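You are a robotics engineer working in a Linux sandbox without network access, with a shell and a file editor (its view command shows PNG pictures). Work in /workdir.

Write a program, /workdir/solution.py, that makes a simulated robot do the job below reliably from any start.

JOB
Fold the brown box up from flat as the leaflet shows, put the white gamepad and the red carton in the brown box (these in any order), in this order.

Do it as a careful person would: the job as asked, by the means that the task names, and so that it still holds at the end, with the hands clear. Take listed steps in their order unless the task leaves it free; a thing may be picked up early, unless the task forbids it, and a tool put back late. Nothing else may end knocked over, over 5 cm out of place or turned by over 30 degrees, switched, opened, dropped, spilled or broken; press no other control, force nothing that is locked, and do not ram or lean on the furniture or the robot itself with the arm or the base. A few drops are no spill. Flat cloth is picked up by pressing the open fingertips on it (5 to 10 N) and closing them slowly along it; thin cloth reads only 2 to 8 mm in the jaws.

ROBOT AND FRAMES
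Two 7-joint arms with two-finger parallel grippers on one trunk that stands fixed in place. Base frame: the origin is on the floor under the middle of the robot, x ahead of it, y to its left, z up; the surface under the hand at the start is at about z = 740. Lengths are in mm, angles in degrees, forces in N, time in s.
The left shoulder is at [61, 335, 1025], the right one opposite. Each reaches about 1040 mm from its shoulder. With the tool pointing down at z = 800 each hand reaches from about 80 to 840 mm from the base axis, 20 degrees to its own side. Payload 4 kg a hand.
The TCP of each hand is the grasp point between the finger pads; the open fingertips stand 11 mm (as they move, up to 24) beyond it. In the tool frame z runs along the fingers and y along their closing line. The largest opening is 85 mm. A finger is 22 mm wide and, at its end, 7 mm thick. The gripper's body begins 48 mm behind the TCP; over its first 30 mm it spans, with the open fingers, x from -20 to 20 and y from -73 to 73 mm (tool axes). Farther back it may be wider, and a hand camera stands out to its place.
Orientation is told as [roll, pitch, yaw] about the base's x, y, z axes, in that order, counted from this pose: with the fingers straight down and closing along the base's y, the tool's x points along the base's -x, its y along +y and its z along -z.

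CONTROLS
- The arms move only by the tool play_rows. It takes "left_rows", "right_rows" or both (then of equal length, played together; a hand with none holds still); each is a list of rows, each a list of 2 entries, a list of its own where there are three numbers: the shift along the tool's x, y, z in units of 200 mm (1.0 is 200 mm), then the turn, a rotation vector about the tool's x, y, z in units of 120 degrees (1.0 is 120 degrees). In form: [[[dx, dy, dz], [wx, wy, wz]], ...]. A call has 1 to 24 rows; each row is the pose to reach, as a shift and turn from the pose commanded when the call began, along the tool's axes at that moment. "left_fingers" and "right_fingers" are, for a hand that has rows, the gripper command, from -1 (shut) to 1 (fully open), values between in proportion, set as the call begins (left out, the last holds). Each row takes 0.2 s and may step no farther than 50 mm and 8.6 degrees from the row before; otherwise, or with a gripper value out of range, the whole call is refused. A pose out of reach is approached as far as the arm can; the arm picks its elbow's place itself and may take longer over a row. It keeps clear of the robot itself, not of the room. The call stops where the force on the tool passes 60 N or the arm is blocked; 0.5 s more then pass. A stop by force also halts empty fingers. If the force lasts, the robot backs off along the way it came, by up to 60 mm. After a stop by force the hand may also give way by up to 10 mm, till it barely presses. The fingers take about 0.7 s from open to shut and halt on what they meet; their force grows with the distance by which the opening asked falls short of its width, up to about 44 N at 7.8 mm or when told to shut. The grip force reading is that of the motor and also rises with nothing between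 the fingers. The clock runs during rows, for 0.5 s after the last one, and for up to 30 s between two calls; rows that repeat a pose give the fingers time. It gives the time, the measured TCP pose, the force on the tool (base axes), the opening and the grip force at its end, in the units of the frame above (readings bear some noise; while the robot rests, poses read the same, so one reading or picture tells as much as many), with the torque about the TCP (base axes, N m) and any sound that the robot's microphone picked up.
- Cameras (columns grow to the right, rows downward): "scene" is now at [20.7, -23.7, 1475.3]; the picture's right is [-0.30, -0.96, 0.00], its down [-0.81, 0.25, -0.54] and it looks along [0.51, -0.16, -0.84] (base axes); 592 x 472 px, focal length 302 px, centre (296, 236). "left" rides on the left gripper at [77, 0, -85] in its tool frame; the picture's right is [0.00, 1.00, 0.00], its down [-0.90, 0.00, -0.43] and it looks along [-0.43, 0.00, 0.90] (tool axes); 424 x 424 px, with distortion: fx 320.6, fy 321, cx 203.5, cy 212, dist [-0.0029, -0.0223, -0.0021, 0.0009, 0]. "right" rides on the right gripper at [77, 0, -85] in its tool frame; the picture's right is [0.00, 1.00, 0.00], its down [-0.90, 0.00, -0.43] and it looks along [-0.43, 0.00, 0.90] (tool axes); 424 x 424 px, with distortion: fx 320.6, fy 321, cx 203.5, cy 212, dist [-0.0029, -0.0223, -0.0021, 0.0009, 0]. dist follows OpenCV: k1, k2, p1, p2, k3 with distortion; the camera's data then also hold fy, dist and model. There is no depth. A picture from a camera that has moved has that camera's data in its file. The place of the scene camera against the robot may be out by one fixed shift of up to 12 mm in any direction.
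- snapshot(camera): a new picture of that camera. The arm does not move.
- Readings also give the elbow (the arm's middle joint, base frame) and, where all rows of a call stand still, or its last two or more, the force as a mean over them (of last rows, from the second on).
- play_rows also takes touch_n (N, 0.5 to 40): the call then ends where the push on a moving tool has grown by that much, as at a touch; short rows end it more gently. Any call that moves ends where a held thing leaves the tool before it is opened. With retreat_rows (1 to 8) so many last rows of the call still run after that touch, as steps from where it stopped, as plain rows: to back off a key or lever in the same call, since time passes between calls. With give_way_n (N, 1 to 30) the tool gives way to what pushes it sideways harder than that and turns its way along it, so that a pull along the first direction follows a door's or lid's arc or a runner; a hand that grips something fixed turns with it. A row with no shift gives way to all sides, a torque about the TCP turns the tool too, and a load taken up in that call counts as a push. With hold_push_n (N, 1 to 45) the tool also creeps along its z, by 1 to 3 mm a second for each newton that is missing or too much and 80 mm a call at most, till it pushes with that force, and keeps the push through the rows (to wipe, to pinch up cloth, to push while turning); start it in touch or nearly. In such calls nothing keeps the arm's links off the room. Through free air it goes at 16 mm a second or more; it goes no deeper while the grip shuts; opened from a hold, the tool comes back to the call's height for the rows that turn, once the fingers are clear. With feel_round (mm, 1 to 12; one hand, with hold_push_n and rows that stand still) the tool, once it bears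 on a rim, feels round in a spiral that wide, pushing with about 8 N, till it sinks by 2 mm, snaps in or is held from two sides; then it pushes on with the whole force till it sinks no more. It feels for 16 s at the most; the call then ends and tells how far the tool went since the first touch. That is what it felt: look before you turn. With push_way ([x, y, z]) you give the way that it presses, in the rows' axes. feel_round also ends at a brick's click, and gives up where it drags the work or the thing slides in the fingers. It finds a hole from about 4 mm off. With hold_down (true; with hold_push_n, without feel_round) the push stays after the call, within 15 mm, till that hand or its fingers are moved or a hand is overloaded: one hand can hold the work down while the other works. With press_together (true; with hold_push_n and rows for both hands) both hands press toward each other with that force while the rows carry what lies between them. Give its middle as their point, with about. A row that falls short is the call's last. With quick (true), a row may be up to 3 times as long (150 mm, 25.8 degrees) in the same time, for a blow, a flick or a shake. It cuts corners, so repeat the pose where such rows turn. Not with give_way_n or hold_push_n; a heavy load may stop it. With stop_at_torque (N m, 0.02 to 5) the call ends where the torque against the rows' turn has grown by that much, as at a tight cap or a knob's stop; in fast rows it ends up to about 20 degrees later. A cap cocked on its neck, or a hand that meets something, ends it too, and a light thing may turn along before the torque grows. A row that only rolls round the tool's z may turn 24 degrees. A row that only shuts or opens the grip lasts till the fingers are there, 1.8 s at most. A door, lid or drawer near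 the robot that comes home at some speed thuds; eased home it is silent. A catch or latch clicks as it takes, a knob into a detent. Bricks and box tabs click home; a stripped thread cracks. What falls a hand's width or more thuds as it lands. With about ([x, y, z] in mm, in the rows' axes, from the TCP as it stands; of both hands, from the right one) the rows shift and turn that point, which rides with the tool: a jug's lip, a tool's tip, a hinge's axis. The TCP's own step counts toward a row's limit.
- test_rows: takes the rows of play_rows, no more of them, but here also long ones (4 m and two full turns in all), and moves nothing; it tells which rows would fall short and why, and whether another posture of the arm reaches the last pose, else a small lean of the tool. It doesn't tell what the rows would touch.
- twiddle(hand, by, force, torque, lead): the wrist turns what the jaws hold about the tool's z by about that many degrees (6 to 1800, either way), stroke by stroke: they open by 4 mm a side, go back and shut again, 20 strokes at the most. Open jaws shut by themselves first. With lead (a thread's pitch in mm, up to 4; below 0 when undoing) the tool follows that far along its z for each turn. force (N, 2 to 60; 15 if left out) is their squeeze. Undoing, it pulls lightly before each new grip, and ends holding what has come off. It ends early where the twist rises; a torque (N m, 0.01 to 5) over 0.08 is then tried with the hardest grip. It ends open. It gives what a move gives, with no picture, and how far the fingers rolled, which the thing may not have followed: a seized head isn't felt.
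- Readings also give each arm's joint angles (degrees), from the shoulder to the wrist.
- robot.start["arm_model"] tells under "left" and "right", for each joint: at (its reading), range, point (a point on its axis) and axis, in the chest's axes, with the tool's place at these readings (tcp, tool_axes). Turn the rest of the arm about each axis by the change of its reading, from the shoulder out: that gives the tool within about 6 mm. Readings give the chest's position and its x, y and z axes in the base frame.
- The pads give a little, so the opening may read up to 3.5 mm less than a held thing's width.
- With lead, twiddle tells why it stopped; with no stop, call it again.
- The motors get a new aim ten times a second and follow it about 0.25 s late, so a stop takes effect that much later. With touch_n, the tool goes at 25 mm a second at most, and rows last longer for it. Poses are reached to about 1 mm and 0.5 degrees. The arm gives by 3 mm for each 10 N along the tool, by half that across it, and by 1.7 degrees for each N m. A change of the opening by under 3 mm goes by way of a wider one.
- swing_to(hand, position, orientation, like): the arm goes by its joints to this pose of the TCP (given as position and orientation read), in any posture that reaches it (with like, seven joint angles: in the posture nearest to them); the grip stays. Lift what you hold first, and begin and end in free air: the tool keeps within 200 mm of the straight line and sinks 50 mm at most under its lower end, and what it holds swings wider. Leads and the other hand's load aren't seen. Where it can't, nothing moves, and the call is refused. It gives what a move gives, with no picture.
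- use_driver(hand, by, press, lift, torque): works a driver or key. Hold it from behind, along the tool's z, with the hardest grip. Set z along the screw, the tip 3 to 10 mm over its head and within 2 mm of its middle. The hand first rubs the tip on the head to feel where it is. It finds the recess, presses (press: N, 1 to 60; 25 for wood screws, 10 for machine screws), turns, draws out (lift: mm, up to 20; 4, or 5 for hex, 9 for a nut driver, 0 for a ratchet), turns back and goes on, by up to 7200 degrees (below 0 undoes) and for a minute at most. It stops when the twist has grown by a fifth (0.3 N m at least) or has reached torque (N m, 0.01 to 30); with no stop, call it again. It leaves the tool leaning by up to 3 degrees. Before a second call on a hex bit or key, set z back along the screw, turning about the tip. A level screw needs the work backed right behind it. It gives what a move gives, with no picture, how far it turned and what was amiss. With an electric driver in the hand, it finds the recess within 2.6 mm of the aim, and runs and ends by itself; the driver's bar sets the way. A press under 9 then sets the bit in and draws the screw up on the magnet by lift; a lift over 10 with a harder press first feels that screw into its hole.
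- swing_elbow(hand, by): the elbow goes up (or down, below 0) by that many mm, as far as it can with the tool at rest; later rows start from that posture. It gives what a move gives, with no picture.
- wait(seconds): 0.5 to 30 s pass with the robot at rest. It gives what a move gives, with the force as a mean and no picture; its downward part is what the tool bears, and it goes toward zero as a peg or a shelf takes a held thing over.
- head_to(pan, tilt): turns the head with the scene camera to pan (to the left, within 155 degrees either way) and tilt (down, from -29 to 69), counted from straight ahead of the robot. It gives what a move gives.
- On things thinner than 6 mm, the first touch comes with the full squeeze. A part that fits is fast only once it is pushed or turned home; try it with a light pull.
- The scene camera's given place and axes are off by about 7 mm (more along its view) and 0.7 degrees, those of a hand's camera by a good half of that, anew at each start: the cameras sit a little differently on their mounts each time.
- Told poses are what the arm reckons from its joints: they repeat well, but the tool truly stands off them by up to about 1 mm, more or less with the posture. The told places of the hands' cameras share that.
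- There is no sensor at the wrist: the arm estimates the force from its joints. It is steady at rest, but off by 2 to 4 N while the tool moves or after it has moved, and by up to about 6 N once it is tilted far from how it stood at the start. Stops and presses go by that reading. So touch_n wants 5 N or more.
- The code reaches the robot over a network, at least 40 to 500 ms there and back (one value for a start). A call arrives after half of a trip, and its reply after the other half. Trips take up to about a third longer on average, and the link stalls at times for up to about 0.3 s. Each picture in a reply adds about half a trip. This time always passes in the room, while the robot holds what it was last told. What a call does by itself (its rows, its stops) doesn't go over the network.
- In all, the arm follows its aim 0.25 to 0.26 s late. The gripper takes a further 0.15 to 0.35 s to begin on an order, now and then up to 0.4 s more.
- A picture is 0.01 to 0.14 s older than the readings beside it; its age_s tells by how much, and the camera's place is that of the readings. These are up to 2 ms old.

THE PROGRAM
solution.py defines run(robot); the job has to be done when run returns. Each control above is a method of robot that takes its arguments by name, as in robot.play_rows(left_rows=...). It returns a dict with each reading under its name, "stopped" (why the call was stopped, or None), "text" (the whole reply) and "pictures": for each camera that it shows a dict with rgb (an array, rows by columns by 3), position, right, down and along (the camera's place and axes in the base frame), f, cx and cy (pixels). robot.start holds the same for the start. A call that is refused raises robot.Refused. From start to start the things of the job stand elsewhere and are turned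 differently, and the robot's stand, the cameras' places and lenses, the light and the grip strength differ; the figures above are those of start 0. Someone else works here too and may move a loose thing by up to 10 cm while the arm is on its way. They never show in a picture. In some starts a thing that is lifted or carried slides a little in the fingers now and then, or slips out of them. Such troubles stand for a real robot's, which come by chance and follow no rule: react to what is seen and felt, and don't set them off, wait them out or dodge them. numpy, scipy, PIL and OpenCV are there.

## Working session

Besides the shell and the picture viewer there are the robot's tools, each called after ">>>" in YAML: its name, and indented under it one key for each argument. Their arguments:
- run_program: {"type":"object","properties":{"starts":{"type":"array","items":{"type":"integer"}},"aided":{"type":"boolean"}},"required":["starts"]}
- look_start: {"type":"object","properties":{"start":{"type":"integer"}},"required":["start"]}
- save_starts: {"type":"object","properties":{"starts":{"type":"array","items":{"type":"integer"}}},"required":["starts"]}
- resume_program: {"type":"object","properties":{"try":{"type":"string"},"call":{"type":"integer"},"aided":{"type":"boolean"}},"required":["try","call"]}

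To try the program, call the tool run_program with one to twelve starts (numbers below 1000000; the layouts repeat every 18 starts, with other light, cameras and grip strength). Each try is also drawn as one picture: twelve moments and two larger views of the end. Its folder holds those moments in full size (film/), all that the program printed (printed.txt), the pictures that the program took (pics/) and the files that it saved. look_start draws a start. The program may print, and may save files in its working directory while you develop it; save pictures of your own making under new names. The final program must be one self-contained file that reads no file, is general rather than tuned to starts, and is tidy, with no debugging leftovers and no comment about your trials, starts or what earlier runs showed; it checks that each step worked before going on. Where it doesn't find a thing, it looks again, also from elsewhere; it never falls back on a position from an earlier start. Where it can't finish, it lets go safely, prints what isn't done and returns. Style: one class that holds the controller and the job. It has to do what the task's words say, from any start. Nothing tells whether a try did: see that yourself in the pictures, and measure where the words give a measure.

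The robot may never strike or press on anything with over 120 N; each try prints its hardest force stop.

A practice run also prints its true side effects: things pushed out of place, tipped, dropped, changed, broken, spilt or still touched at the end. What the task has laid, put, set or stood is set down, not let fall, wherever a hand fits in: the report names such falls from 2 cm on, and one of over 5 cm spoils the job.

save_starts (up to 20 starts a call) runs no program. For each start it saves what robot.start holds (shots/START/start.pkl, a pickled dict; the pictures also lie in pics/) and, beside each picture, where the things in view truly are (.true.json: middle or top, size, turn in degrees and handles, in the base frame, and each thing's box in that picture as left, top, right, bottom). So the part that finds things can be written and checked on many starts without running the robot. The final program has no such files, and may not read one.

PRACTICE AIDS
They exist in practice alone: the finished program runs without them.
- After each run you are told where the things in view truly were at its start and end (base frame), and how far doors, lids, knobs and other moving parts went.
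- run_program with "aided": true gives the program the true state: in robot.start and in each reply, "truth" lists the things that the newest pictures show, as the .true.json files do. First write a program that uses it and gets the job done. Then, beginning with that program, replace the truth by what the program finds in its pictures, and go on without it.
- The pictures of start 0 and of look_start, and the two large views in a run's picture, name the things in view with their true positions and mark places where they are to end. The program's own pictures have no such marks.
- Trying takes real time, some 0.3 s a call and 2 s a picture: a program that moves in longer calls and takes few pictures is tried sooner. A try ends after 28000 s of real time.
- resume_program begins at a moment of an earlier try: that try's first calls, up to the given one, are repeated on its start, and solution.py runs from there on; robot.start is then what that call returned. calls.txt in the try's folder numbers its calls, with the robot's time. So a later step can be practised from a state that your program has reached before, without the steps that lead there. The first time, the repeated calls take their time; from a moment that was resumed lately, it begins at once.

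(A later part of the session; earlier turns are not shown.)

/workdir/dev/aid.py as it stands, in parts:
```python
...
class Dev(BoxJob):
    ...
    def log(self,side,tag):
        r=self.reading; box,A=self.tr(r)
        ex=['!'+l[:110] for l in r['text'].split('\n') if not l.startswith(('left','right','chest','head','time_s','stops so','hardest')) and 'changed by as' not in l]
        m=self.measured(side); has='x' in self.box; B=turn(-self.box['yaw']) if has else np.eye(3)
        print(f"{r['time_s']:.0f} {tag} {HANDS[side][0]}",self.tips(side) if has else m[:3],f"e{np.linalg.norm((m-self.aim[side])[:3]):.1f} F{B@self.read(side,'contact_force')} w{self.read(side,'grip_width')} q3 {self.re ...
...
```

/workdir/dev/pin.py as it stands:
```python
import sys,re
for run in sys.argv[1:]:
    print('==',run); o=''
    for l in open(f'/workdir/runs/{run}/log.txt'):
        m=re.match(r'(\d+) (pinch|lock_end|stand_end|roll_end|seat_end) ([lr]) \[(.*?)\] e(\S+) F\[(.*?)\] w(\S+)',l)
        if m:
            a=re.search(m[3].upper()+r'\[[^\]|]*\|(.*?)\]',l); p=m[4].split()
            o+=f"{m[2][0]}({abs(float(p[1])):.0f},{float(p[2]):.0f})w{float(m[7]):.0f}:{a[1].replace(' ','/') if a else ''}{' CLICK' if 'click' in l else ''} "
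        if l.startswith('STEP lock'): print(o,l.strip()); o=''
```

>>> run_program:
  starts: [41,40,45,47,52,49,46,51]
  aided: true

```text
start 41: the program ran to its end; ended at 713 s after 311 calls; force stops 0; side effects: none; picture: runs/030_start41/film.png
truly, at the start (base frame, mm): brown box middle [398.0, -155.0, 741.0], turned 75.0 degrees; white gamepad middle [537.0, -368.0, 752.0], turned -12.0 degrees; brown box inside top [394.0, -154.0, 743.0], turned 75.0 degrees; red carton middle [562.0, -180.0, 755.0], turned -9.0 degrees; brown box right back ear middle [339.0, -1.0, 741.0], turned to 0.0 degrees (shut 90.0, open 0.0); brown box right outer wall middle [434.0, -20.0, 741.0], turned to 0.0 degrees (shut 90.0, open 0.0); brown box right wall top middle [442.0, 14.0, 741.0], turned to 0.0 degrees (shut 90.0, open 0.0); brown box right inner wall middle [451.0, 47.0, 741.0], turned to 0.0 degrees (shut 90.0, open 0.0); brown box back wall middle [303.0, -131.0, 741.0], turned to 0.0 degrees (shut 90.0, open 0.0); brown box right front ear middle [526.0, -50.0, 741.0], turned to 0.0 degrees (shut 90.0, open 0.0); brown box left wall top middle [354.0, -325.0, 741.0], turned to 0.0 degrees (shut 90.0, open 0.0); brown box left inner wall middle [345.0, -358.0, 741.0], turned to 0.0 degrees (shut 90.0, open 0.0); brown box left outer wall middle [363.0, -291.0, 741.0], turned to 0.0 degrees (shut 90.0, open 0.0); brown box left back ear middle [270.0, -261.0, 741.0], turned to 0.0 degrees (shut 90.0, open 0.0); brown box front wall middle [493.0, -180.0, 741.0], turned to 0.0 degrees (shut 90.0, open 0.0); brown box left front ear middle [458.0, -310.0, 741.0], turned to 0.0 degrees (shut 90.0, open 0.0)
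truly, at the end (base frame, mm): brown box middle [407.0, -162.0, 741.0], turned 76.0 degrees; white gamepad middle [411.0, -140.0, 755.0], turned 76.0 degrees; brown box inside top [403.0, -161.0, 743.0], turned 76.0 degrees; red carton middle [389.0, -231.0, 758.0], turned -14.0 degrees; brown box left wall top middle [381.0, -264.0, 804.0], turned to 93.3 degrees (shut 90.0, open 0.0); brown box left front ear middle [418.0, -273.0, 773.0], turned to 89.6 degrees (shut 90.0, open 0.0); brown box left outer wall middle [380.0, -267.0, 773.0], turned to 89.6 degrees (shut 90.0, open 0.0); brown box left inner wall middle [382.0, -260.0, 773.0], turned to 86.0 degrees (shut 90.0, open 0.0); swab tube middle [305.0, 354.0, 780.0], turned -90.0 degrees; brown box front wall middle [473.0, -178.0, 773.0], turned to 87.2 degrees (shut 90.0, open 0.0); black tray middle [470.0, 425.0, 754.0], turned -90.0 degrees; red tube cap middle [305.0, 291.0, 750.0], turned 90.0 degrees; brown box back wall middle [342.0, -145.0, 773.0], turned to 88.9 degrees (shut 90.0, open 0.0); blue spray cap middle [305.0, 417.0, 753.0], turned 90.0 degrees; dusting brush middle [305.0, 480.0, 777.0], turned -90.0 degrees; brown box right wall top middle [432.0, -60.0, 805.0], turned to 90.0 degrees (shut 90.0, open 0.0)
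truly, parts that move: brown box right back ear turns from 90 (shut) to 0 (open) degrees: 0 at the start, -38.5 to 161.4 on the way, 89.6 at the end; brown box right outer wall turns from 90 (shut) to 0 (open) degrees: 0 at the start, 0 to 90.4 on the way, 89.5 at the end; brown box right wall top turns from 90 (shut) to 0 (open) degrees: 0 at the start, -0.1 to 98.7 on the way, 90 at the end; brown box right inner wall turns from 90 (shut) to 0 (open) degrees: 0 at the start, -1.2 to 109.6 on the way, 89.4 at the end; brown box back wall turns from 90 (shut) to 0 (open) degrees: 0 at the start, 0 to 149.5 on the way, 88.9 at the end; brown box right front ear turns from 90 (shut) to 0 (open) degrees: 0 at the start, -28 to 157 on the way, 89.6 at the end; brown box left wall top turns from 90 (shut) to 0 (open) degrees: 0 at the start, -2.9 to 99.3 on the way, 93.3 at the end; brown box left inner wall turns from 90 (shut) to 0 (open) degrees: 0 at the start, -4.5 to 112.2 on the way, 86 at the end
True ['white gamepad', 'red carton']

start 40: the program ran to its end; ended at 709 s after 317 calls; force stops 0; side effects: none; picture: runs/030_start40/film.png
truly, at the start (base frame, mm): brown box middle [626.0, 16.0, 741.0], turned 81.0 degrees; white gamepad middle [725.0, -367.0, 752.0], turned 55.0 degrees; brown box inside top [622.0, 17.0, 743.0], turned 81.0 degrees; red carton middle [562.0, -405.0, 755.0], turned -145.0 degrees; brown box back wall middle [529.0, 31.0, 741.0], turned to 0.0 degrees (shut 90.0, open 0.0); brown box right back ear middle [551.0, 164.0, 741.0], turned to 0.0 degrees (shut 90.0, open 0.0); brown box right outer wall middle [647.0, 155.0, 741.0], turned to 0.0 degrees (shut 90.0, open 0.0); brown box left back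 ear middle [509.0, -102.0, 741.0], turned to 0.0 degrees (shut 90.0, open 0.0); brown box right wall top middle [652.0, 189.0, 741.0], turned to 0.0 degrees (shut 90.0, open 0.0); red tube cap middle [605.0, 291.0, 750.0], turned 90.0 degrees; brown box right inner wall middle [658.0, 223.0, 741.0], turned to 0.0 degrees (shut 90.0, open 0.0); brown box left inner wall middle [594.0, -190.0, 741.0], turned to 0.0 degrees (shut 90.0, open 0.0); swab tube middle [605.0, 354.0, 780.0], turned -90.0 degrees; brown box left wall top middle [599.0, -156.0, 741.0], turned to 0.0 degrees (shut 90.0, open 0.0); brown box left outer wall middle [604.0, -122.0, 741.0], turned to 0.0 degrees (shut 90.0, open 0.0); brown box front wall middle [723.0, 1.0, 741.0], turned to 0.0 degrees (shut 90.0, open 0.0)
truly, at the end (base frame, mm): brown box middle [644.0, 11.0, 741.0], turned 84.0 degrees; white gamepad middle [646.0, 30.0, 755.0], turned 84.0 degrees; brown box inside top [640.0, 11.0, 743.0], turned 84.0 degrees; red carton middle [636.0, -62.0, 758.0], turned 174.0 degrees; swab tube middle [605.0, 354.0, 780.0], turned -90.0 degrees; red tube cap middle [605.0, 291.0, 750.0], turned 90.0 degrees; blue spray cap middle [605.0, 417.0, 753.0], turned 90.0 degrees; dusting brush middle [605.0, 480.0, 777.0], turned -90.0 degrees; brown box left wall top middle [633.0, -94.0, 805.0], turned to 84.8 degrees (shut 90.0, open 0.0); brown box right wall top middle [656.0, 115.0, 805.0], turned to 86.1 degrees (shut 90.0, open 0.0); pocket spray middle [605.0, 543.0, 783.0], turned -90.0 degrees; brown box left outer wall middle [632.0, -97.0, 773.0], turned to 89.6 degrees (shut 90.0, open 0.0); brown box right outer wall middle [656.0, 119.0, 773.0], turned to 89.5 degrees (shut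 90.0, open 0.0); brown box right inner wall middle [655.0, 111.0, 774.0], turned to 93.2 degrees (shut 90.0, open 0.0); brown box back wall middle [576.0, 18.0, 773.0], turned to 86.9 degrees (shut 90.0, open 0.0); black tray middle [770.0, 425.0, 754.0], turned -90.0 degrees
truly, parts that move: brown box back wall turns from 90 (shut) to 0 (open) degrees: 0 at the start, 0 to 146.3 on the way, 86.9 at the end; brown box right back ear turns from 90 (shut) to 0 (open) degrees: 0 at the start, -27.6 to 161.3 on the way, 89.6 at the end; brown box right outer wall turns from 90 (shut) to 0 (open) degrees: 0 at the start, 0 to 90.4 on the way, 89.5 at the end; brown box left back ear turns from 90 (shut) to 0 (open) degrees: 0 at the start, -27.6 to 160.2 on the way, 89.6 at the end; brown box right wall top turns from 90 (shut) to 0 (open) degrees: 0 at the start, -0.1 to 99.6 on the way, 86.1 at the end; brown box right inner wall turns from 90 (shut) to 0 (open) degrees: 0 at the start, 0 to 109.9 on the way, 93.2 at the end; brown box left inner wall turns from 90 (shut) to 0 (open) degrees: 0 at the start, -2 to 111.1 on the way, 94.5 at the end; brown box left wall top turns from 90 (shut) to 0 (open) degrees: 0 at the start, -0.8 to 98.2 on the way, 84.8 at the end
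True ['white gamepad', 'red carton']

start 45: the program ran to its end; ended at 276 s after 103 calls; force stops 0; side effects: none; picture: runs/030_start45/film.png
truly, at the start (base frame, mm): brown box middle [637.0, -93.0, 741.0], turned 108.0 degrees; white gamepad middle [572.0, -384.0, 752.0], turned -7.0 degrees; brown box inside top [633.0, -94.0, 743.0], turned 108.0 degrees; red carton middle [711.0, -428.0, 755.0], turned -27.0 degrees; brown box right back ear middle [504.0, 6.0, 741.0], turned to 0.0 degrees (shut 90.0, open 0.0); brown box left back ear middle [585.0, -251.0, 741.0], turned to 0.0 degrees (shut 90.0, open 0.0); brown box right inner wall middle [574.0, 106.0, 741.0], turned to 0.0 degrees (shut 90.0, open 0.0); brown box right wall top middle [585.0, 74.0, 741.0], turned to 0.0 degrees (shut 90.0, open 0.0); brown box right outer wall middle [595.0, 40.0, 741.0], turned to 0.0 degrees (shut 90.0, open 0.0); brown box back wall middle [544.0, -123.0, 741.0], turned to 0.0 degrees (shut 90.0, open 0.0); red tube cap middle [505.0, 241.0, 750.0], turned 90.0 degrees; brown box left inner wall middle [700.0, -293.0, 741.0], turned to 0.0 degrees (shut 90.0, open 0.0); brown box left wall top middle [690.0, -260.0, 741.0], turned to 0.0 degrees (shut 90.0, open 0.0); brown box left outer wall middle [679.0, -227.0, 741.0], turned to 0.0 degrees (shut 90.0, open 0.0); swab tube middle [505.0, 304.0, 780.0], turned -90.0 degrees; brown box right front ear middle [689.0, 64.0, 741.0], turned to 0.0 degrees (shut 90.0, open 0.0)
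truly, at the end (base frame, mm): brown box middle [653.0, -97.0, 741.0], turned 112.0 degrees; white gamepad middle [572.0, -384.0, 752.0], turned -7.0 degrees; brown box inside top [649.0, -98.0, 743.0], turned 112.0 degrees; red carton middle [711.0, -428.0, 755.0], turned -27.0 degrees; swab tube middle [505.0, 304.0, 780.0], turned -90.0 degrees; blue spray cap middle [505.0, 367.0, 753.0], turned 90.0 degrees; dusting brush middle [505.0, 430.0, 777.0], turned -90.0 degrees; red tube cap middle [505.0, 241.0, 750.0], turned 90.0 degrees; pocket spray middle [505.0, 493.0, 783.0], turned -90.0 degrees; brown box left back ear middle [614.0, -258.0, 742.0], turned to 0.2 degrees (shut 90.0, open 0.0); brown box back wall middle [562.0, -134.0, 742.0], turned to 0.2 degrees (shut 90.0, open 0.0); black tray middle [670.0, 375.0, 754.0], turned -90.0 degrees; brown box right inner wall middle [574.0, 97.0, 742.0], turned to -0.0 degrees (shut 90.0, open 0.0); brown box left outer wall middle [706.0, -227.0, 742.0], turned to 0.5 degrees (shut 90.0, open 0.0); brown box left wall top middle [719.0, -259.0, 742.0], turned to -0.1 degrees (shut 90.0, open 0.0); brown box right wall top middle [587.0, 65.0, 742.0], turned to -0.0 degrees (shut 90.0, open 0.0)
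truly, parts that move: brown box right back ear turns from 90 (shut) to 0 (open) degrees: 0 at the start, 0 to 0.1 on the way, 0.1 at the end; brown box left back ear turns from 90 (shut) to 0 (open) degrees: 0 at the start, 0 to 0.2 on the way, 0.2 at the end; brown box right inner wall turns from 90 (shut) to 0 (open) degrees: 0 at the start, 0 to 0 on the way, -0 at the end; brown box right wall top turns from 90 (shut) to 0 (open) degrees: 0 at the start, 0 to 0 on the way, -0 at the end; brown box right outer wall turns from 90 (shut) to 0 (open) degrees: 0 at the start, 0 to 0 on the way, 0 at the end; brown box back wall turns from 90 (shut) to 0 (open) degrees: 0 at the start, 0 to 0.2 on the way, 0.2 at the end; brown box left inner wall turns from 90 (shut) to 0 (open) degrees: 0 at the start, 0 to 0 on the way, -0 at the end; brown box left wall top turns from 90 (shut) to 0 (open) degrees: 0 at the start, -0.1 to 0 on the way, -0.1 at the end
False []

start 47: the program ran to its end; ended at 812 s after 308 calls; force stops 1, the hardest at 60 N; side effects: none; picture: runs/030_start47/film.png
truly, at the start (base frame, mm): brown box middle [614.0, -88.0, 741.0], turned -100.0 degrees; white gamepad middle [493.0, -480.0, 752.0], turned 165.0 degrees; brown box inside top [618.0, -89.0, 743.0], turned -100.0 degrees; red carton middle [623.0, -443.0, 755.0], turned -127.0 degrees; pocket spray middle [455.0, 443.0, 783.0], turned -90.0 degrees; dusting brush middle [455.0, 380.0, 777.0], turned -90.0 degrees; brown box right inner wall middle [576.0, -294.0, 741.0], turned to 0.0 degrees (shut 90.0, open 0.0); brown box right wall top middle [582.0, -260.0, 741.0], turned to 0.0 degrees (shut 90.0, open 0.0); blue spray cap middle [455.0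, 317.0, 753.0], turned 90.0 degrees; brown box right front ear middle [495.0, -203.0, 741.0], turned to 0.0 degrees (shut 90.0, open 0.0); brown box right outer wall middle [589.0, -226.0, 741.0], turned to 0.0 degrees (shut 90.0, open 0.0); swab tube middle [455.0, 254.0, 780.0], turned -90.0 degrees; black tray middle [620.0, 325.0, 754.0], turned -90.0 degrees; brown box right back ear middle [685.0, -238.0, 741.0], turned to 0.0 degrees (shut 90.0, open 0.0)
truly, at the end (base frame, mm): brown box middle [642.0, -102.0, 741.0], turned -96.0 degrees; white gamepad middle [644.0, -78.0, 755.0], turned 84.0 degrees; brown box inside top [646.0, -102.0, 743.0], turned -96.0 degrees; red carton middle [634.0, -172.0, 758.0], turned 174.0 degrees; swab tube middle [455.0, 254.0, 780.0], turned -90.0 degrees; dusting brush middle [455.0, 380.0, 777.0], turned -90.0 degrees; blue spray cap middle [455.0, 317.0, 753.0], turned 90.0 degrees; pocket spray middle [455.0, 443.0, 783.0], turned -90.0 degrees; red tube cap middle [455.0, 191.0, 750.0], turned 90.0 degrees; brown box right wall top middle [632.0, -206.0, 805.0], turned to 88.9 degrees (shut 90.0, open 0.0); brown box right front ear middle [594.0, -202.0, 773.0], turned to 89.6 degrees (shut 90.0, open 0.0); black tray middle [620.0, 325.0, 754.0], turned -90.0 degrees; brown box right outer wall middle [631.0, -210.0, 773.0], turned to 89.5 degrees (shut 90.0, open 0.0); brown box right inner wall middle [632.0, -203.0, 774.0], turned to 90.5 degrees (shut 90.0, open 0.0); brown box front wall middle [575.0, -95.0, 773.0], turned to 88.2 degrees (shut 90.0, open 0.0); brown box back wall middle [711.0, -109.0, 773.0], turned to 86.2 degrees (shut 90.0, open 0.0)
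truly, parts that move: brown box right inner wall turns from 90 (shut) to 0 (open) degrees: 0 at the start, -0.1 to 110.9 on the way, 90.5 at the end; brown box right wall top turns from 90 (shut) to 0 (open) degrees: 0 at the start, -0.2 to 98.5 on the way, 88.9 at the end; brown box right front ear turns from 90 (shut) to 0 (open) degrees: 0 at the start, -33.1 to 161.5 on the way, 89.6 at the end; brown box right outer wall turns from 90 (shut) to 0 (open) degrees: 0 at the start, 0 to 90.5 on the way, 89.5 at the end; brown box right back ear turns from 90 (shut) to 0 (open) degrees: 0 at the start, -19.9 to 158.9 on the way, 89.5 at the end; brown box left front ear turns from 90 (shut) to 0 (open) degrees: 0 at the start, -33.1 to 160.1 on the way, 89.6 at the end; brown box left inner wall turns from 90 (shut) to 0 (open) degrees: 0 at the start, -0.3 to 110.7 on the way, 92.5 at the end; brown box left wall top turns from 90 (shut) to 0 (open) degrees: 0 at the start, -0.1 to 99.6 on the way, 86.8 at the end
True ['white gamepad', 'red carton']

start 52: the program ran to its end; ended at 621 s after 262 calls; force stops 0; side effects: none; picture: runs/030_start52/film.png
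truly, at the start (base frame, mm): brown box middle [459.0, -66.0, 741.0], turned -108.0 degrees; white gamepad middle [443.0, -351.0, 752.0], turned -21.0 degrees; brown box inside top [463.0, -67.0, 743.0], turned -108.0 degrees; red carton middle [596.0, -336.0, 755.0], turned 15.0 degrees; brown box left front ear middle [410.0, 92.0, 741.0], turned to 0.0 degrees (shut 90.0, open 0.0); brown box front wall middle [366.0, -35.0, 741.0], turned to 0.0 degrees (shut 90.0, open 0.0); brown box right inner wall middle [394.0, -265.0, 741.0], turned to 0.0 degrees (shut 90.0, open 0.0); brown box right wall top middle [405.0, -232.0, 741.0], turned to 0.0 degrees (shut 90.0, open 0.0); brown box left outer wall middle [503.0, 67.0, 741.0], turned to 0.0 degrees (shut 90.0, open 0.0); brown box left wall top middle [514.0, 100.0, 741.0], turned to 0.0 degrees (shut 90.0, open 0.0); brown box right outer wall middle [416.0, -199.0, 741.0], turned to 0.0 degrees (shut 90.0, open 0.0); brown box right front ear middle [325.0, -164.0, 741.0], turned to 0.0 degrees (shut 90.0, open 0.0); brown box left inner wall middle [525.0, 133.0, 741.0], turned to 0.0 degrees (shut 90.0, open 0.0); brown box right back ear middle [509.0, -224.0, 741.0], turned to 0.0 degrees (shut 90.0, open 0.0); brown box left back ear middle [594.0, 32.0, 741.0], turned to 0.0 degrees (shut 90.0, open 0.0); brown box back wall middle [553.0, -97.0, 741.0], turned to 0.0 degrees (shut 90.0, open 0.0)
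truly, at the end (base frame, mm): brown box middle [467.0, -67.0, 741.0], turned -109.0 degrees; white gamepad middle [473.0, -47.0, 755.0], turned -109.0 degrees; brown box inside top [470.0, -69.0, 743.0], turned -109.0 degrees; red carton middle [440.0, -134.0, 758.0], turned -20.0 degrees; brown box right wall top middle [432.0, -167.0, 804.0], turned to 93.7 degrees (shut 90.0, open 0.0); swab tube middle [355.0, 354.0, 780.0], turned -90.0 degrees; brown box right back ear middle [468.0, -179.0, 773.0], turned to 89.6 degrees (shut 90.0, open 0.0); red tube cap middle [355.0, 291.0, 750.0], turned 90.0 degrees; brown box right outer wall middle [431.0, -170.0, 773.0], turned to 89.6 degrees (shut 90.0, open 0.0); brown box right inner wall middle [433.0, -163.0, 773.0], turned to 85.6 degrees (shut 90.0, open 0.0); black tray middle [520.0, 425.0, 754.0], turned -90.0 degrees; brown box right front ear middle [397.0, -155.0, 772.0], turned to 89.6 degrees (shut 90.0, open 0.0); blue spray cap middle [355.0, 417.0, 753.0], turned 90.0 degrees; dusting brush middle [355.0, 480.0, 777.0], turned -90.0 degrees; brown box back wall middle [531.0, -90.0, 773.0], turned to 87.3 degrees (shut 90.0, open 0.0); pocket spray middle [355.0, 543.0, 783.0], turned -90.0 degrees
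truly, parts that move: brown box left front ear turns from 90 (shut) to 0 (open) degrees: 0 at the start, -38.9 to 161.1 on the way, 89.6 at the end; brown box front wall turns from 90 (shut) to 0 (open) degrees: 0 at the start, 0 to 149.6 on the way, 89 at the end; brown box right inner wall turns from 90 (shut) to 0 (open) degrees: 0 at the start, -4.2 to 108.9 on the way, 85.6 at the end; brown box right wall top turns from 90 (shut) to 0 (open) degrees: 0 at the start, -2.3 to 98.7 on the way, 93.7 at the end; brown box left outer wall turns from 90 (shut) to 0 (open) degrees: 0 at the start, 0 to 90.4 on the way, 89.6 at the end; brown box left wall top turns from 90 (shut) to 0 (open) degrees: 0 at the start, -0.3 to 98.5 on the way, 93.5 at the end; brown box right outer wall turns from 90 (shut) to 0 (open) degrees: 0 at the start, 0 to 90.4 on the way, 89.6 at the end; brown box right front ear turns from 90 (shut) to 0 (open) degrees: 0 at the start, -38.9 to 161 on the way, 89.6 at the end
True ['white gamepad', 'red carton']

start 49: the program ran to its end; ended at 655 s after 288 calls; force stops 0; side effects: none; picture: runs/030_start49/film.png
truly, at the start (base frame, mm): brown box middle [355.0, -5.0, 741.0], turned -54.0 degrees; white gamepad middle [533.0, -343.0, 752.0], turned -149.0 degrees; brown box inside top [358.0, -2.0, 743.0], turned -54.0 degrees; red carton middle [288.0, -321.0, 755.0], turned -147.0 degrees; brown box right inner wall middle [477.0, -174.0, 741.0], turned to 0.0 degrees (shut 90.0, open 0.0); brown box back wall middle [434.0, 53.0, 741.0], turned to 0.0 degrees (shut 90.0, open 0.0); brown box right wall top middle [457.0, -146.0, 741.0], turned to 0.0 degrees (shut 90.0, open 0.0); brown box front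 wall middle [275.0, -62.0, 741.0], turned to 0.0 degrees (shut 90.0, open 0.0); brown box right front ear middle [355.0, -171.0, 741.0], turned to 0.0 degrees (shut 90.0, open 0.0); brown box left outer wall middle [273.0, 109.0, 741.0], turned to 0.0 degrees (shut 90.0, open 0.0); brown box right outer wall middle [437.0, -118.0, 741.0], turned to 0.0 degrees (shut 90.0, open 0.0); brown box left back ear middle [354.0, 161.0, 741.0], turned to 0.0 degrees (shut 90.0, open 0.0); brown box right back ear middle [512.0, -57.0, 741.0], turned to 0.0 degrees (shut 90.0, open 0.0); brown box left wall top middle [252.0, 137.0, 741.0], turned to 0.0 degrees (shut 90.0, open 0.0); brown box left front ear middle [197.0, 48.0, 741.0], turned to 0.0 degrees (shut 90.0, open 0.0); card box leaflet middle [755.0, -128.0, 873.0], turned -88.0 degrees
truly, at the end (base frame, mm): brown box middle [361.0, -2.0, 741.0], turned -53.0 degrees; white gamepad middle [349.0, 15.0, 755.0], turned 127.0 degrees; brown box inside top [364.0, 0.0, 743.0], turned -53.0 degrees; red carton middle [405.0, -60.0, 758.0], turned -143.0 degrees; swab tube middle [305.0, 354.0, 780.0], turned -90.0 degrees; black tray middle [470.0, 425.0, 754.0], turned -90.0 degrees; red tube cap middle [305.0, 291.0, 750.0], turned 90.0 degrees; brown box right wall top middle [424.0, -86.0, 804.0], turned to 93.9 degrees (shut 90.0, open 0.0); blue spray cap middle [305.0, 417.0, 753.0], turned 90.0 degrees; dusting brush middle [305.0, 480.0, 777.0], turned -90.0 degrees; brown box right outer wall middle [426.0, -89.0, 773.0], turned to 89.6 degrees (shut 90.0, open 0.0); brown box right inner wall middle [422.0, -83.0, 773.0], turned to 85.4 degrees (shut 90.0, open 0.0); brown box left wall top middle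 [298.0, 82.0, 804.0], turned to 93.2 degrees (shut 90.0, open 0.0); care kit leaflet middle [719.0, 415.0, 873.0], turned -90.0 degrees; pocket spray middle [305.0, 543.0, 783.0], turned -90.0 degrees; brown box left outer wall middle [296.0, 84.0, 773.0], turned to 89.6 degrees (shut 90.0, open 0.0)
truly, parts that move: brown box right inner wall turns from 90 (shut) to 0 (open) degrees: 0 at the start, -5 to 112.2 on the way, 85.4 at the end; brown box back wall turns from 90 (shut) to 0 (open) degrees: 0 at the start, 0 to 152 on the way, 90.6 at the end; brown box right wall top turns from 90 (shut) to 0 (open) degrees: 0 at the start, -3.4 to 98.4 on the way, 93.9 at the end; brown box front wall turns from 90 (shut) to 0 (open) degrees: 0 at the start, 0 to 148.1 on the way, 88.2 at the end; brown box right front ear turns from 90 (shut) to 0 (open) degrees: 0 at the start, -32.5 to 162.1 on the way, 89.6 at the end; brown box left outer wall turns from 90 (shut) to 0 (open) degrees: 0 at the start, 0 to 90.4 on the way, 89.6 at the end; brown box right outer wall turns from 90 (shut) to 0 (open) degrees: 0 at the start, 0 to 90.4 on the way, 89.6 at the end; brown box left back ear turns from 90 (shut) to 0 (open) degrees: 0 at the start, -48.2 to 157.8 on the way, 89.6 at the end
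True ['white gamepad', 'red carton']

start 46: the program ran to its end; ended at 612 s after 280 calls; force stops 0; side effects: none; picture: runs/030_start46/film.png
truly, at the start (base frame, mm): brown box middle [415.0, -93.0, 741.0], turned -98.0 degrees; white gamepad middle [368.0, -397.0, 752.0], turned 67.0 degrees; brown box inside top [419.0, -93.0, 743.0], turned -98.0 degrees; red carton middle [564.0, -289.0, 755.0], turned -141.0 degrees; brown box left front ear middle [338.0, 55.0, 741.0], turned to 0.0 degrees (shut 90.0, open 0.0); brown box left outer wall middle [435.0, 46.0, 741.0], turned to 0.0 degrees (shut 90.0, open 0.0); brown box right inner wall middle [385.0, -300.0, 741.0], turned to 0.0 degrees (shut 90.0, open 0.0); brown box front wall middle [318.0, -79.0, 741.0], turned to 0.0 degrees (shut 90.0, open 0.0); brown box left wall top middle [440.0, 80.0, 741.0], turned to 0.0 degrees (shut 90.0, open 0.0); brown box right wall top middle [390.0, -266.0, 741.0], turned to 0.0 degrees (shut 90.0, open 0.0); brown box left inner wall middle [445.0, 114.0, 741.0], turned to 0.0 degrees (shut 90.0, open 0.0); brown box left back ear middle [530.0, 27.0, 741.0], turned to 0.0 degrees (shut 90.0, open 0.0); brown box back wall middle [512.0, -107.0, 741.0], turned to 0.0 degrees (shut 90.0, open 0.0); brown box right back ear middle [492.0, -240.0, 741.0], turned to 0.0 degrees (shut 90.0, open 0.0); brown box right outer wall middle [395.0, -231.0, 741.0], turned to 0.0 degrees (shut 90.0, open 0.0); brown box right front ear middle [300.0, -212.0, 741.0], turned to 0.0 degrees (shut 90.0, open 0.0)
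truly, at the end (base frame, mm): brown box middle [417.0, -94.0, 741.0], turned -98.0 degrees; white gamepad middle [419.0, -73.0, 755.0], turned 82.0 degrees; brown box inside top [421.0, -95.0, 743.0], turned -98.0 degrees; red carton middle [405.0, -167.0, 758.0], turned 172.0 degrees; brown box right wall top middle [402.0, -198.0, 804.0], turned to 93.0 degrees (shut 90.0, open 0.0); brown box right back ear middle [439.0, -204.0, 773.0], turned to 89.6 degrees (shut 90.0, open 0.0); brown box right outer wall middle [401.0, -202.0, 773.0], turned to 89.6 degrees (shut 90.0, open 0.0); black tray middle [470.0, 375.0, 754.0], turned -90.0 degrees; brown box right inner wall middle [402.0, -195.0, 773.0], turned to 86.3 degrees (shut 90.0, open 0.0); swab tube middle [305.0, 304.0, 780.0], turned -90.0 degrees; brown box right front ear middle [365.0, -193.0, 772.0], turned to 89.6 degrees (shut 90.0, open 0.0); blue spray cap middle [305.0, 367.0, 753.0], turned 90.0 degrees; dusting brush middle [305.0, 430.0, 777.0], turned -90.0 degrees; red tube cap middle [305.0, 241.0, 750.0], turned 90.0 degrees; brown box back wall middle [484.0, -104.0, 773.0], turned to 88.4 degrees (shut 90.0, open 0.0); pocket spray middle [305.0, 493.0, 783.0], turned -90.0 degrees
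truly, parts that move: brown box left front ear turns from 90 (shut) to 0 (open) degrees: 0 at the start, -37.3 to 162.2 on the way, 89.6 at the end; brown box left outer wall turns from 90 (shut) to 0 (open) degrees: 0 at the start, 0 to 90.4 on the way, 89.6 at the end; brown box right inner wall turns from 90 (shut) to 0 (open) degrees: 0 at the start, -5.7 to 110.8 on the way, 86.3 at the end; brown box front wall turns from 90 (shut) to 0 (open) degrees: 0 at the start, 0 to 149.2 on the way, 88.8 at the end; brown box left wall top turns from 90 (shut) to 0 (open) degrees: 0 at the start, -4.1 to 98.6 on the way, 91.4 at the end; brown box right wall top turns from 90 (shut) to 0 (open) degrees: 0 at the start, -3.8 to 98.9 on the way, 93 at the end; brown box left inner wall turns from 90 (shut) to 0 (open) degrees: 0 at the start, -6 to 111.3 on the way, 87.9 at the end; brown box left back ear turns from 90 (shut) to 0 (open) degrees: 0 at the start, -34.3 to 157.8 on the way, 89.6 at the end
True ['white gamepad', 'red carton']

start 51: the program ran to its end; ended at 557 s after 237 calls; force stops 0; side effects: none; picture: runs/030_start51/film.png
truly, at the start (base frame, mm): brown box middle [576.0, -56.0, 741.0], turned -129.0 degrees; white gamepad middle [632.0, -408.0, 752.0], turned -125.0 degrees; brown box inside top [579.0, -58.0, 743.0], turned -129.0 degrees; red carton middle [702.0, -245.0, 755.0], turned 85.0 degrees; brown box left front ear middle [586.0, 110.0, 741.0], turned to 0.0 degrees (shut 90.0, open 0.0); brown box front wall middle [500.0, 6.0, 741.0], turned to 0.0 degrees (shut 90.0, open 0.0); brown box left outer wall middle [664.0, 53.0, 741.0], turned to 0.0 degrees (shut 90.0, open 0.0); brown box left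 wall top middle [686.0, 80.0, 741.0], turned to 0.0 degrees (shut 90.0, open 0.0); red tube cap middle [455.0, 241.0, 750.0], turned 90.0 degrees; brown box left inner wall middle [708.0, 107.0, 741.0], turned to 0.0 degrees (shut 90.0, open 0.0); swab tube middle [455.0, 304.0, 780.0], turned -90.0 degrees; brown box right inner wall middle [444.0, -218.0, 741.0], turned to 0.0 degrees (shut 90.0, open 0.0); brown box right front ear middle [416.0, -99.0, 741.0], turned to 0.0 degrees (shut 90.0, open 0.0); brown box left back ear middle [736.0, -12.0, 741.0], turned to 0.0 degrees (shut 90.0, open 0.0); brown box right back ear middle [566.0, -221.0, 741.0], turned to 0.0 degrees (shut 90.0, open 0.0); brown box back wall middle [652.0, -117.0, 741.0], turned to 0.0 degrees (shut 90.0, open 0.0)
truly, at the end (base frame, mm): brown box middle [585.0, -62.0, 741.0], turned -129.0 degrees; white gamepad middle [632.0, -408.0, 752.0], turned -125.0 degrees; brown box inside top [588.0, -64.0, 743.0], turned -129.0 degrees; red carton middle [702.0, -245.0, 755.0], turned 85.0 degrees; swab tube middle [455.0, 304.0, 780.0], turned -90.0 degrees; blue spray cap middle [455.0, 367.0, 753.0], turned 90.0 degrees; dusting brush middle [455.0, 430.0, 777.0], turned -90.0 degrees; red tube cap middle [455.0, 241.0, 750.0], turned 90.0 degrees; brown box right inner wall middle [453.0, -224.0, 742.0], turned to 0.0 degrees (shut 90.0, open 0.0); brown box right back ear middle [549.0, -168.0, 774.0], turned to 90.5 degrees (shut 90.0, open 0.0); pocket spray middle [455.0, 493.0, 783.0], turned -90.0 degrees; brown box right wall top middle [474.0, -198.0, 742.0], turned to 0.2 degrees (shut 90.0, open 0.0); brown box right front ear middle [489.0, -118.0, 774.0], turned to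 92.6 degrees (shut 90.0, open 0.0); brown box right outer wall middle [496.0, -171.0, 742.0], turned to 0.1 degrees (shut 90.0, open 0.0); black tray middle [620.0, 375.0, 754.0], turned -90.0 degrees; brown box back wall middle [638.0, -105.0, 773.0], turned to 85.3 degrees (shut 90.0, open 0.0)
truly, parts that move: brown box left front ear turns from 90 (shut) to 0 (open) degrees: 0 at the start, -27.9 to 159.9 on the way, 89.6 at the end; brown box front wall turns from 90 (shut) to 0 (open) degrees: 0 at the start, 0 to 146.9 on the way, 85.3 at the end; brown box left outer wall turns from 90 (shut) to 0 (open) degrees: 0 at the start, 0 to 90.4 on the way, 89.8 at the end; brown box left wall top turns from 90 (shut) to 0 (open) degrees: 0 at the start, -1.5 to 99.7 on the way, 69.6 at the end; brown box left inner wall turns from 90 (shut) to 0 (open) degrees: 0 at the start, -2.9 to 117.1 on the way, 107.9 at the end; brown box right inner wall turns from 90 (shut) to 0 (open) degrees: 0 at the start, 0 to 0.1 on the way, 0 at the end; brown box right front ear turns from 90 (shut) to 0 (open) degrees: 0 at the start, -27.9 to 162 on the way, 92.6 at the end; brown box left back ear turns from 90 (shut) to 0 (open) degrees: 0 at the start, -26.7 to 159 on the way, 89.6 at the end
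False []
```

```bash
cd /workdir; cat > dev/sum.sh <<'E'
#!/bin/bash
cd /workdir; for d in runs/$1_start*; do echo "== $d el$(grep -o ' r .* el-[0-9]*' $d/log.txt | sed 's/.*el//' | sort -n | head -1) refused $(grep -c REFUSED $d/log.txt) posture $(grep -c POSTURE $d/log.txt) leant $(grep -c leant $d/log.txt): $(grep "STEP.*False" $d/log.txt | sed 's/STEP //; s/ False//' | tr '\n' ';' | cut -c1-300) $(grep "Stopped\|Error\|one:\|^Left" $d/log.txt | cut -c1-70| tr '\n' ' ')"; done
E
dev/sum.sh 030; grep -h REFUSED runs/030_*/log.txt | cut -c1-200 | sort | uniq -c | head -5; grep -h POSTURE runs/030_*/log.txt | head -5; python3 dev/pin.py 030_start51 | sed 's/s([0-9,]*)w[0-9]*:[0-9/]* //g' | cut -c1-620
```

```text
== runs/030_start40 el-337 refused 0 posture 0 leant 0: fold_wall (-1, 0) t83;fold_wall (-1, 1) t116;raise_end (-1, 0) t515;lock_end (-1, 0) t586; Done: the box is folded up and both things lie in it. 
== runs/030_start41 el-385 refused 0 posture 5 leant 0: raise_end (-1, 0) t471;raise_end (-1, 1) t495;raise_end (-1, 2) t519; Done: the box is folded up and both things lie in it. 
== runs/030_start45 el-317 refused 0 posture 0 leant 0: fold_wall (-1, 0) t96;fold_wall (-1, 1) t135;fold_wall (-1, 2) t173;fold_wall (-1, 3) t221;fold_wall (-1, 4) t260; Stopped: the step 'fold wall' keeps failing Not done: the brown box is not folded up; the white gamepad is not in  
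== runs/030_start46 el-352 refused 0 posture 4 leant 0: put_in ('red carton', 0) t579; Done: the box is folded up and both things lie in it. 
== runs/030_start47 el-388 refused 0 posture 0 leant 0: fold_wall (-1, 0) t96;fold_wall (-1, 1) t137;fold_wall (-1, 2) t162; Done: the box is folded up and both things lie in it. 
== runs/030_start49 el-326 refused 0 posture 7 leant 0: fold_wall (-1, 0) t83; Done: the box is folded up and both things lie in it. 
== runs/030_start51 el-320 refused 0 posture 0 leant 0: lock_end (1, 0) t427;lock_end (1, 1) t452;lock_end (1, 2) t476;lock_end (1, 3) t519;lock_end (1, 4) t543; Stopped: the step 'lock end' keeps failing Not done: the brown box is not folded up; the white gamepad is not in  
== runs/030_start52 el-317 refused 0 posture 2 leant 0:  Done: the box is folded up and both things lie in it. 
  POSTURE [ 16.4   2.8  12.  114.   -0.6  63.3 -99.1] [ 6.6 -0.3  6.9  0.4 -0.3 -0.3  0.4]
  POSTURE [ 41.9  -9.8  11.3 131.6  22.1  45.3 -57.3] [-5.   0.4 -3.8 -0.4 -1.5 -0.3  2.2]
  POSTURE [ 56.8   2.8  12.2 120.3  22.2  48.4 -72.2] [-11.1   0.3 -11.6  -0.4   0.3   0.5  -0.4]
  POSTURE [ 56.7   2.6  12.1 120.5  22.2  48.4 -72.3] [-7.4  0.2 -7.7 -0.3  0.4  0.4 -0.4]
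  POSTURE [ 15.1   1.3  12.  105.1   0.4  62.1  -3.3] [ 9.4 -0.2  9.9  0.1 -0.4  0.1  0.6]
== 030_start51
p(86,56)w56:87/90/9 p(89,46)w45:90/99/14 p(92,35)w37:90/100/33 p(96,28)w29:90/100/51 p(99,30)w34:90/99/52 p(105,33)w9:90/65/115 p(105,33)w9:90/65/114 p(106,24)w15:90/69/109 p(106,26)w40:90/69/109 l(101,75)w40:90/69/109 l(102,75)w0:90/69/109 l(101,75)w0:90/69/109  STEP lock_end (1, 0) False t427
p(92,34)w38:90/69/109 p(97,28)w29:90/69/109 p(101,30)w34:90/69/109 p(104,31)w9:90/67/113 p(105,31)w9:90/67/113 p(106,25)w15:90/69/109 p(106,26)w40:90/69/109 l(101,75)w40:90/69/109 l(102,75)w0:90/69/109 l(101,75)w0:90/70/109  STEP lock_end (1, 1) False t452
p(93,34)w37:90/70/109 p(97,27)w28:90/70/109 p(100,29)w34:90/70/109 p(104,32)w9:90/64/116 p(104,31)w9:90/64/116 p(106,24)w15:90/69/109 p(106,26)w40:90/69/109 l(101,75)w40:90/69/109 l(102,75)w0:90/69/109 l(102,74)w0:90/70/109  STEP lock_end (1, 2) False t476
p(93,33)w37:90/70/109 p(97,27)w29:90/70/109 p(100,30)w34:90/70/109 p(105,32)w9:90/64/116 p(105,32)w9:90/64/116 p(106,24)w15:90/70/108 p(106,26)w40:90/70/108 l(101,74)w40:90/70/108 l(102,74)w0:90/70/108 l(102,75)w0:90/70/108  STEP lock_end (1, 3) False t519
p(93,34)w37:90/70/108 p(97,28)w28:90/70/108 p(100,29)w34:90/70/108 p(104,32)w9:90/63/117 p(104,32)w9:90/63/117 p(106,24)w15:90/70/108 p(107,26)w40:90/70/108 l(101,74)w40:90/70/108 l(101,75)w0:90/70/108 l(101,74)w0:90/70/108  STEP lock_end (1, 4) False t543
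```

```bash
cd /workdir; f() { sed 's/ q3 .* el-\?[0-9]*//; s/w0.0 //; s/  */ /g'; }; grep -v "find_blank\|survey\|let_go\|withdraw\|swing" runs/030_start45/log.txt | f | cut -c1-110 | sed -n '4,40p'; echo; grep "square_wall \|STEP squ\|STEP fold_wall\|LOOK" runs/030_start51/log.txt | grep -v "travel\|swing"| f | sed -n '2,22p' | cut -c1-170;  grep "pinch\|lock_end" runs/030_start51/log.txt | f | sed -n '4,12p'
```

```text
53 press l [36.7 18. 2.8] e16.0 F[-3.8 5.3 21.2] F0 N0 [ 1.9 0.4 -0.9]
55 press l [36.7 18. 2.7] e27.9 F[-0.5 4.7 30.7] F0 N0 [ 1.6 -0.6 -0.9]
56 press l [36.7 18. 2.7] e27.9 F[-0.5 4.7 30.9] F0 N0 [ 1.6 -0.6 -0.9]
 LOOK 6 r t56 s0.93 [ 0.6 2.4 -0.8] est F0 N0 true F0 N0
59 travel:meet_edge r [ -30.4 -101. 220.6] e0.8 F[ 1.6 1.7 -0.6] F0 N0 [ 0.6 2.4 -0.8]
64 travel:meet_edge r [-125.9 -50.4 11.5] e0.7 F[-0.6 2.8 0.4] F0 N0 [ 0.6 2.4 -0.8]
66 meet_edge r [-125.5 -50.2 2.7] e0.0 F[-2.3 0.7 3.4] F0 N0 [ 0.6 2.4 -0.8]
68 meet_edge r [-146.1 -49.9 1. ] e0.2 F[-1.7 1.3 1.5] F0 N0 [ 0.6 2.4 -0.8]
70 meet_edge r [-139.8 -49.8 0.8] e0.0 F[-1.9 2.5 0.7] F0 N0 [ 0.6 2.4 -0.8]
72 meet_edge r [-139.7 -49.9 0.5] e4.9 F[-7.5 2.3 2.7] F0 N0 [ 0.6 2.4 -0.8]
74 bend_wall r [-146. -50.6 5.8] e0.6 F[ 0.4 1.6 -0.9] F0 N0 [3.4 1.5 0.2]
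78 bend_wall r [-33.3 -66.8 21.4] e0.5 F[-1.1 3.7 -0.8] F0 N0 [3.4 1.5 0.2]
92 bend_wall r [-109.3 -50.2 37.7] e0.5 F[-0.7 1.2 -1.3] F0 N0 [3.4 1.5 0.2]
 LOOK 7 r t96 s0.93 [ 1.3 2.9 -0.8] est F0 N0 L[0 -15] R[0 -1] true F0 N0
STEP fold_wall (-1, 0) False t96
99 travel:meet_edge r [ -38.7 -107.9 219.5] e0.6 F[ 0.2 1.7 -0.3] F0 N0 [ 1.3 2.9 -0.8]
103 travel:meet_edge r [-125.9 -50.6 11.8] e0.7 F[-0. 2.4 -1.1] F0 N0 [ 1.3 2.9 -0.8]
105 meet_edge r [-125.4 -50.4 2.5] e0.0 F[0.9 1.8 0.3] F0 N0 [ 1.3 2.9 -0.8]
108 meet_edge r [-146.3 -49.4 0.1] e0.9 F[ 0.9 2.7 -1. ] F0 N0 [ 1.3 2.9 -0.8]
110 meet_edge r [-140. -49.2 0.7] e0.0 F[0.3 2.4 0. ] F0 N0 [ 1.3 2.9 -0.8]
111 meet_edge r [-139.7 -49.5 0.2] e4.7 F[-6.6 3.8 1.3] F0 N0 [ 1.3 2.9 -0.8]
114 bend_wall r [-145.2 -51.1 6.1] e1.4 F[ 0.3 3. -0.2] F0 N0 [3.2 2.3 0.2]
118 bend_wall r [-33.5 -67.2 20.8] e0.6 F[ 0.6 2.2 -0.7] F0 N0 [3.2 2.3 0.2]
131 bend_wall r [-109.6 -50.6 36.6] e0.9 F[ 0.8 3.1 -2. ] F0 N0 [3.2 2.3 0.2]
 LOOK 8 r t135 s0.95 [ 1.2 3.3 -0.6] est F0 N0 L[0 -15] R[0 -2] true F0 N0
STEP fold_wall (-1, 1) False t135
138 travel:meet_edge r [ -38.7 -108.4 220. ] e0.0 F[-0.9 1.5 -1.8] F0 N0 [ 1.2 3.3 -0.6]
142 travel:meet_edge r [-126.5 -50.1 12. ] e0.5 F[-1.7 1.6 -0.8] F0 N0 [ 1.2 3.3 -0.6]
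144 meet_edge r [-125.8 -49.6 2.6] e0.0 F[-1.8 1.9 1.1] F0 N0 [ 1.2 3.3 -0.6]
146 meet_edge r [-146.2 -51.1 0.7] e1.1 F[1.2 1.2 2.4] F0 N0 [ 1.2 3.3 -0.6]
148 meet_edge r [-139.6 -50.7 0.9] e0.0 F[-2.4 1.8 0.7] F0 N0 [ 1.2 3.3 -0.6]
150 meet_edge r [-139.5 -50.7 0.6] e4.9 F[-11. 1.5 4.9] F0 N0 [ 1.2 3.3 -0.6]
153 bend_wall r [-145.8 -49.7 5.3] e0.8 F[-0.5 2.6 -0.4] F0 N0 [3. 2.6 0.4]
156 bend_wall r [-33.3 -66.8 21.1] e0.6 F[-0.7 1.5 -0.3] F0 N0 [3. 2.6 0.4]
170 bend_wall r [-108.9 -50.1 37.6] e0.6 F[-0.5 1. 0.6] F0 N0 [3. 2.6 0.4]
 LOOK 9 r t173 s0.93 [ 1.1 3.1 -0.5] est F0 N0 L[0 -15] R[0 -2] true F0 N0
STEP fold_wall (-1, 2) False t173

 LOOK 7 r t88 s0.96 [ 1. 2.1 -0.1] est F0 N90 L[0 -15] R[0 -13] true F0 N87 L[0 -13] R[0 -13]
STEP fold_wall (-1, 0) True t88
 LOOK 8 r t98 s0.98 [ 1.3 1.9 -0. ] est F0 N90 L[0 -15] R[0 -13] true F0 N87 L[0 -13] R[0 -13]
 LOOK 9 r t153 s0.95 [ 0.1 2.6 -0.3] est F88 N89 L[-15 -15] R[-12 -12] true F87 N87 L[-12 -13] R[-12 -13]
STEP fold_wall (1, 0) True t153
 LOOK 10 r t170 s0.94 [ 0.3 2.3 -0.4] est F87 N89 L[-15 -15] R[-12 -13] true F86 N87 L[-12 -13] R[-12 -13]
 LOOK 11 r t208 s0.93 [ 0.1 1.7 -0.2] est F81 N89 L[-15 -15] R[91 -13] true F80 N87 L[-12 -13] R[91 -13]
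 LOOK 12 r t226 s0.95 [0.7 1.2 0.2] est F81 N83 L[-15 -15] R[93 91] true F80 N81 L[-12 -13] R[91 93]
 LOOK 13 l t252 s0.98 [-0.3 -1.6 0.1] est F81 N82 L[-12 -12] R[93 93] true F80 N81 L[-12 -13] R[91 93]
 LOOK 14 l t289 s0.95 [-0.7 -0.8 0. ] est F81 N82 L[92 -12] R[93 93] true F80 N81 L[91 -13] R[91 93]
 LOOK 15 l t307 s0.95 [-0.5 -0.8 0.1] est F81 N82 L[92 92] R[93 93] true F80 N81 L[91 92] R[91 93]
324 square_wall l [91. 44.9 41.4] e0.6 F[-0.3 0.7 0.4] F87 N81 L[91 92] R[91 93] [-0.5 -0.8 0.1]
 LOOK 16 l t336 s0.95 [-0.5 -0.7 0.1] est F88 N82 L[92 85] R[93 93] true F87 N81 L[91 92] R[91 93]
STEP square_wall (1, 1, 0) True t336
344 square_wall l [-90.6 44.5 41.5] e0.7 F[ 0.6 0.2 -0.8] F87 N88 L[91 92] R[91 93] [-0.5 -0.7 0.1]
 LOOK 17 l t348 s0.93 [-0.4 -0.5 0.1] est F88 N90 L[92 85] R[93 93] true F87 N88 L[91 92] R[91 93]
STEP square_wall (-1, 1, 0) True t348
 LOOK 18 l t357 s0.93 [ 0.3 -0.3 0.1] est F88 N89 L[92 85] R[93 93] true F87 N88 L[91 92] R[91 93]
 LOOK 19 l t380 s0.95 [-0.6 -0.1 -0.1] est F88 N89 L[91 84|38 0] R[93 93] true F87 N88 L[91 92|37 1 1] R[91 93]
 LOOK 20 l t390 s0.96 [-0.5 -0.2 -0.1] est F88 N89 L[91 83|37 0] R[93 93] true F87 N88 L[91 91|37 1 1] R[91 93]
 LOOK 21 l t427 s0.99 [ 4.2 -0.6 -0. ] est F85 N93 L[91 85|90 180] R[93 93] true F87 N88 L[90 90|90 69 109] R[91 93]
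410 pinch l [ 0.4 96.1 28.5] e1.2 F[-0.2 -0.4 2.8] w28.7 F87 N88 L[90 90|90 100 51] R[91 93] [ 0.2 0.4 -0.1]
411 pinch l [-0. 99. 29.6] e1.4 F[ 1.5 -1.6 -1. ] w34.0 F87 N88 L[90 90|90 99 52] R[91 93] [ 0.2 0.4 -0.1]
413 pinch l [ -0.2 104.8 32.8] e1.2 F[ 0.1 -0.6 0. ] w9.2 F87 N88 L[90 90|90 65 115] R[91 93] [-0.5 -0.2 -0.1]
415 pinch l [ -0.1 104.8 32.7] e7.5 F[-4.6 -1.4 10.5] w9.2 F87 N88 L[90 90|90 65 114] R[91 93] [ 0.1 -1. -0.1]
416 pinch l [ -0.4 106.1 24. ] e0.5 F[-0.5 1.4 -1.3] w15.1 F87 N88 L[90 90|90 69 109] R[91 93] [ 0.1 -1. -0.1]
418 pinch l [ -0.5 106. 26. ] e0.7 F[-0.3 1.2 -1.6] w40.5 F87 N88 L[90 90|90 69 109] R[91 93] [ 0.1 -1. -0.1]
419 lock_end l [ -0.2 100.8 75.3] e0.6 F[ 0. 0.1 -0.8] w40.5 F87 N88 L[90 90|90 69 109] R[91 93] [ 0.1 -1. -0.1]
420 lock_end l [ -0.1 101.8 75.2] e0.5 F[-0.7 -0.4 -0.6] F87 N88 L[90 90|90 69 109] R[91 93] [ 0.1 -1. -0.1]
424 lock_end l [ 0.2 100.9 75.4] e0.6 F[ 0.1 -0. -0.7] F87 N88 L[90 90|90 69 109] R[91 93] [ 0.9 -0.4 -0.1]
```

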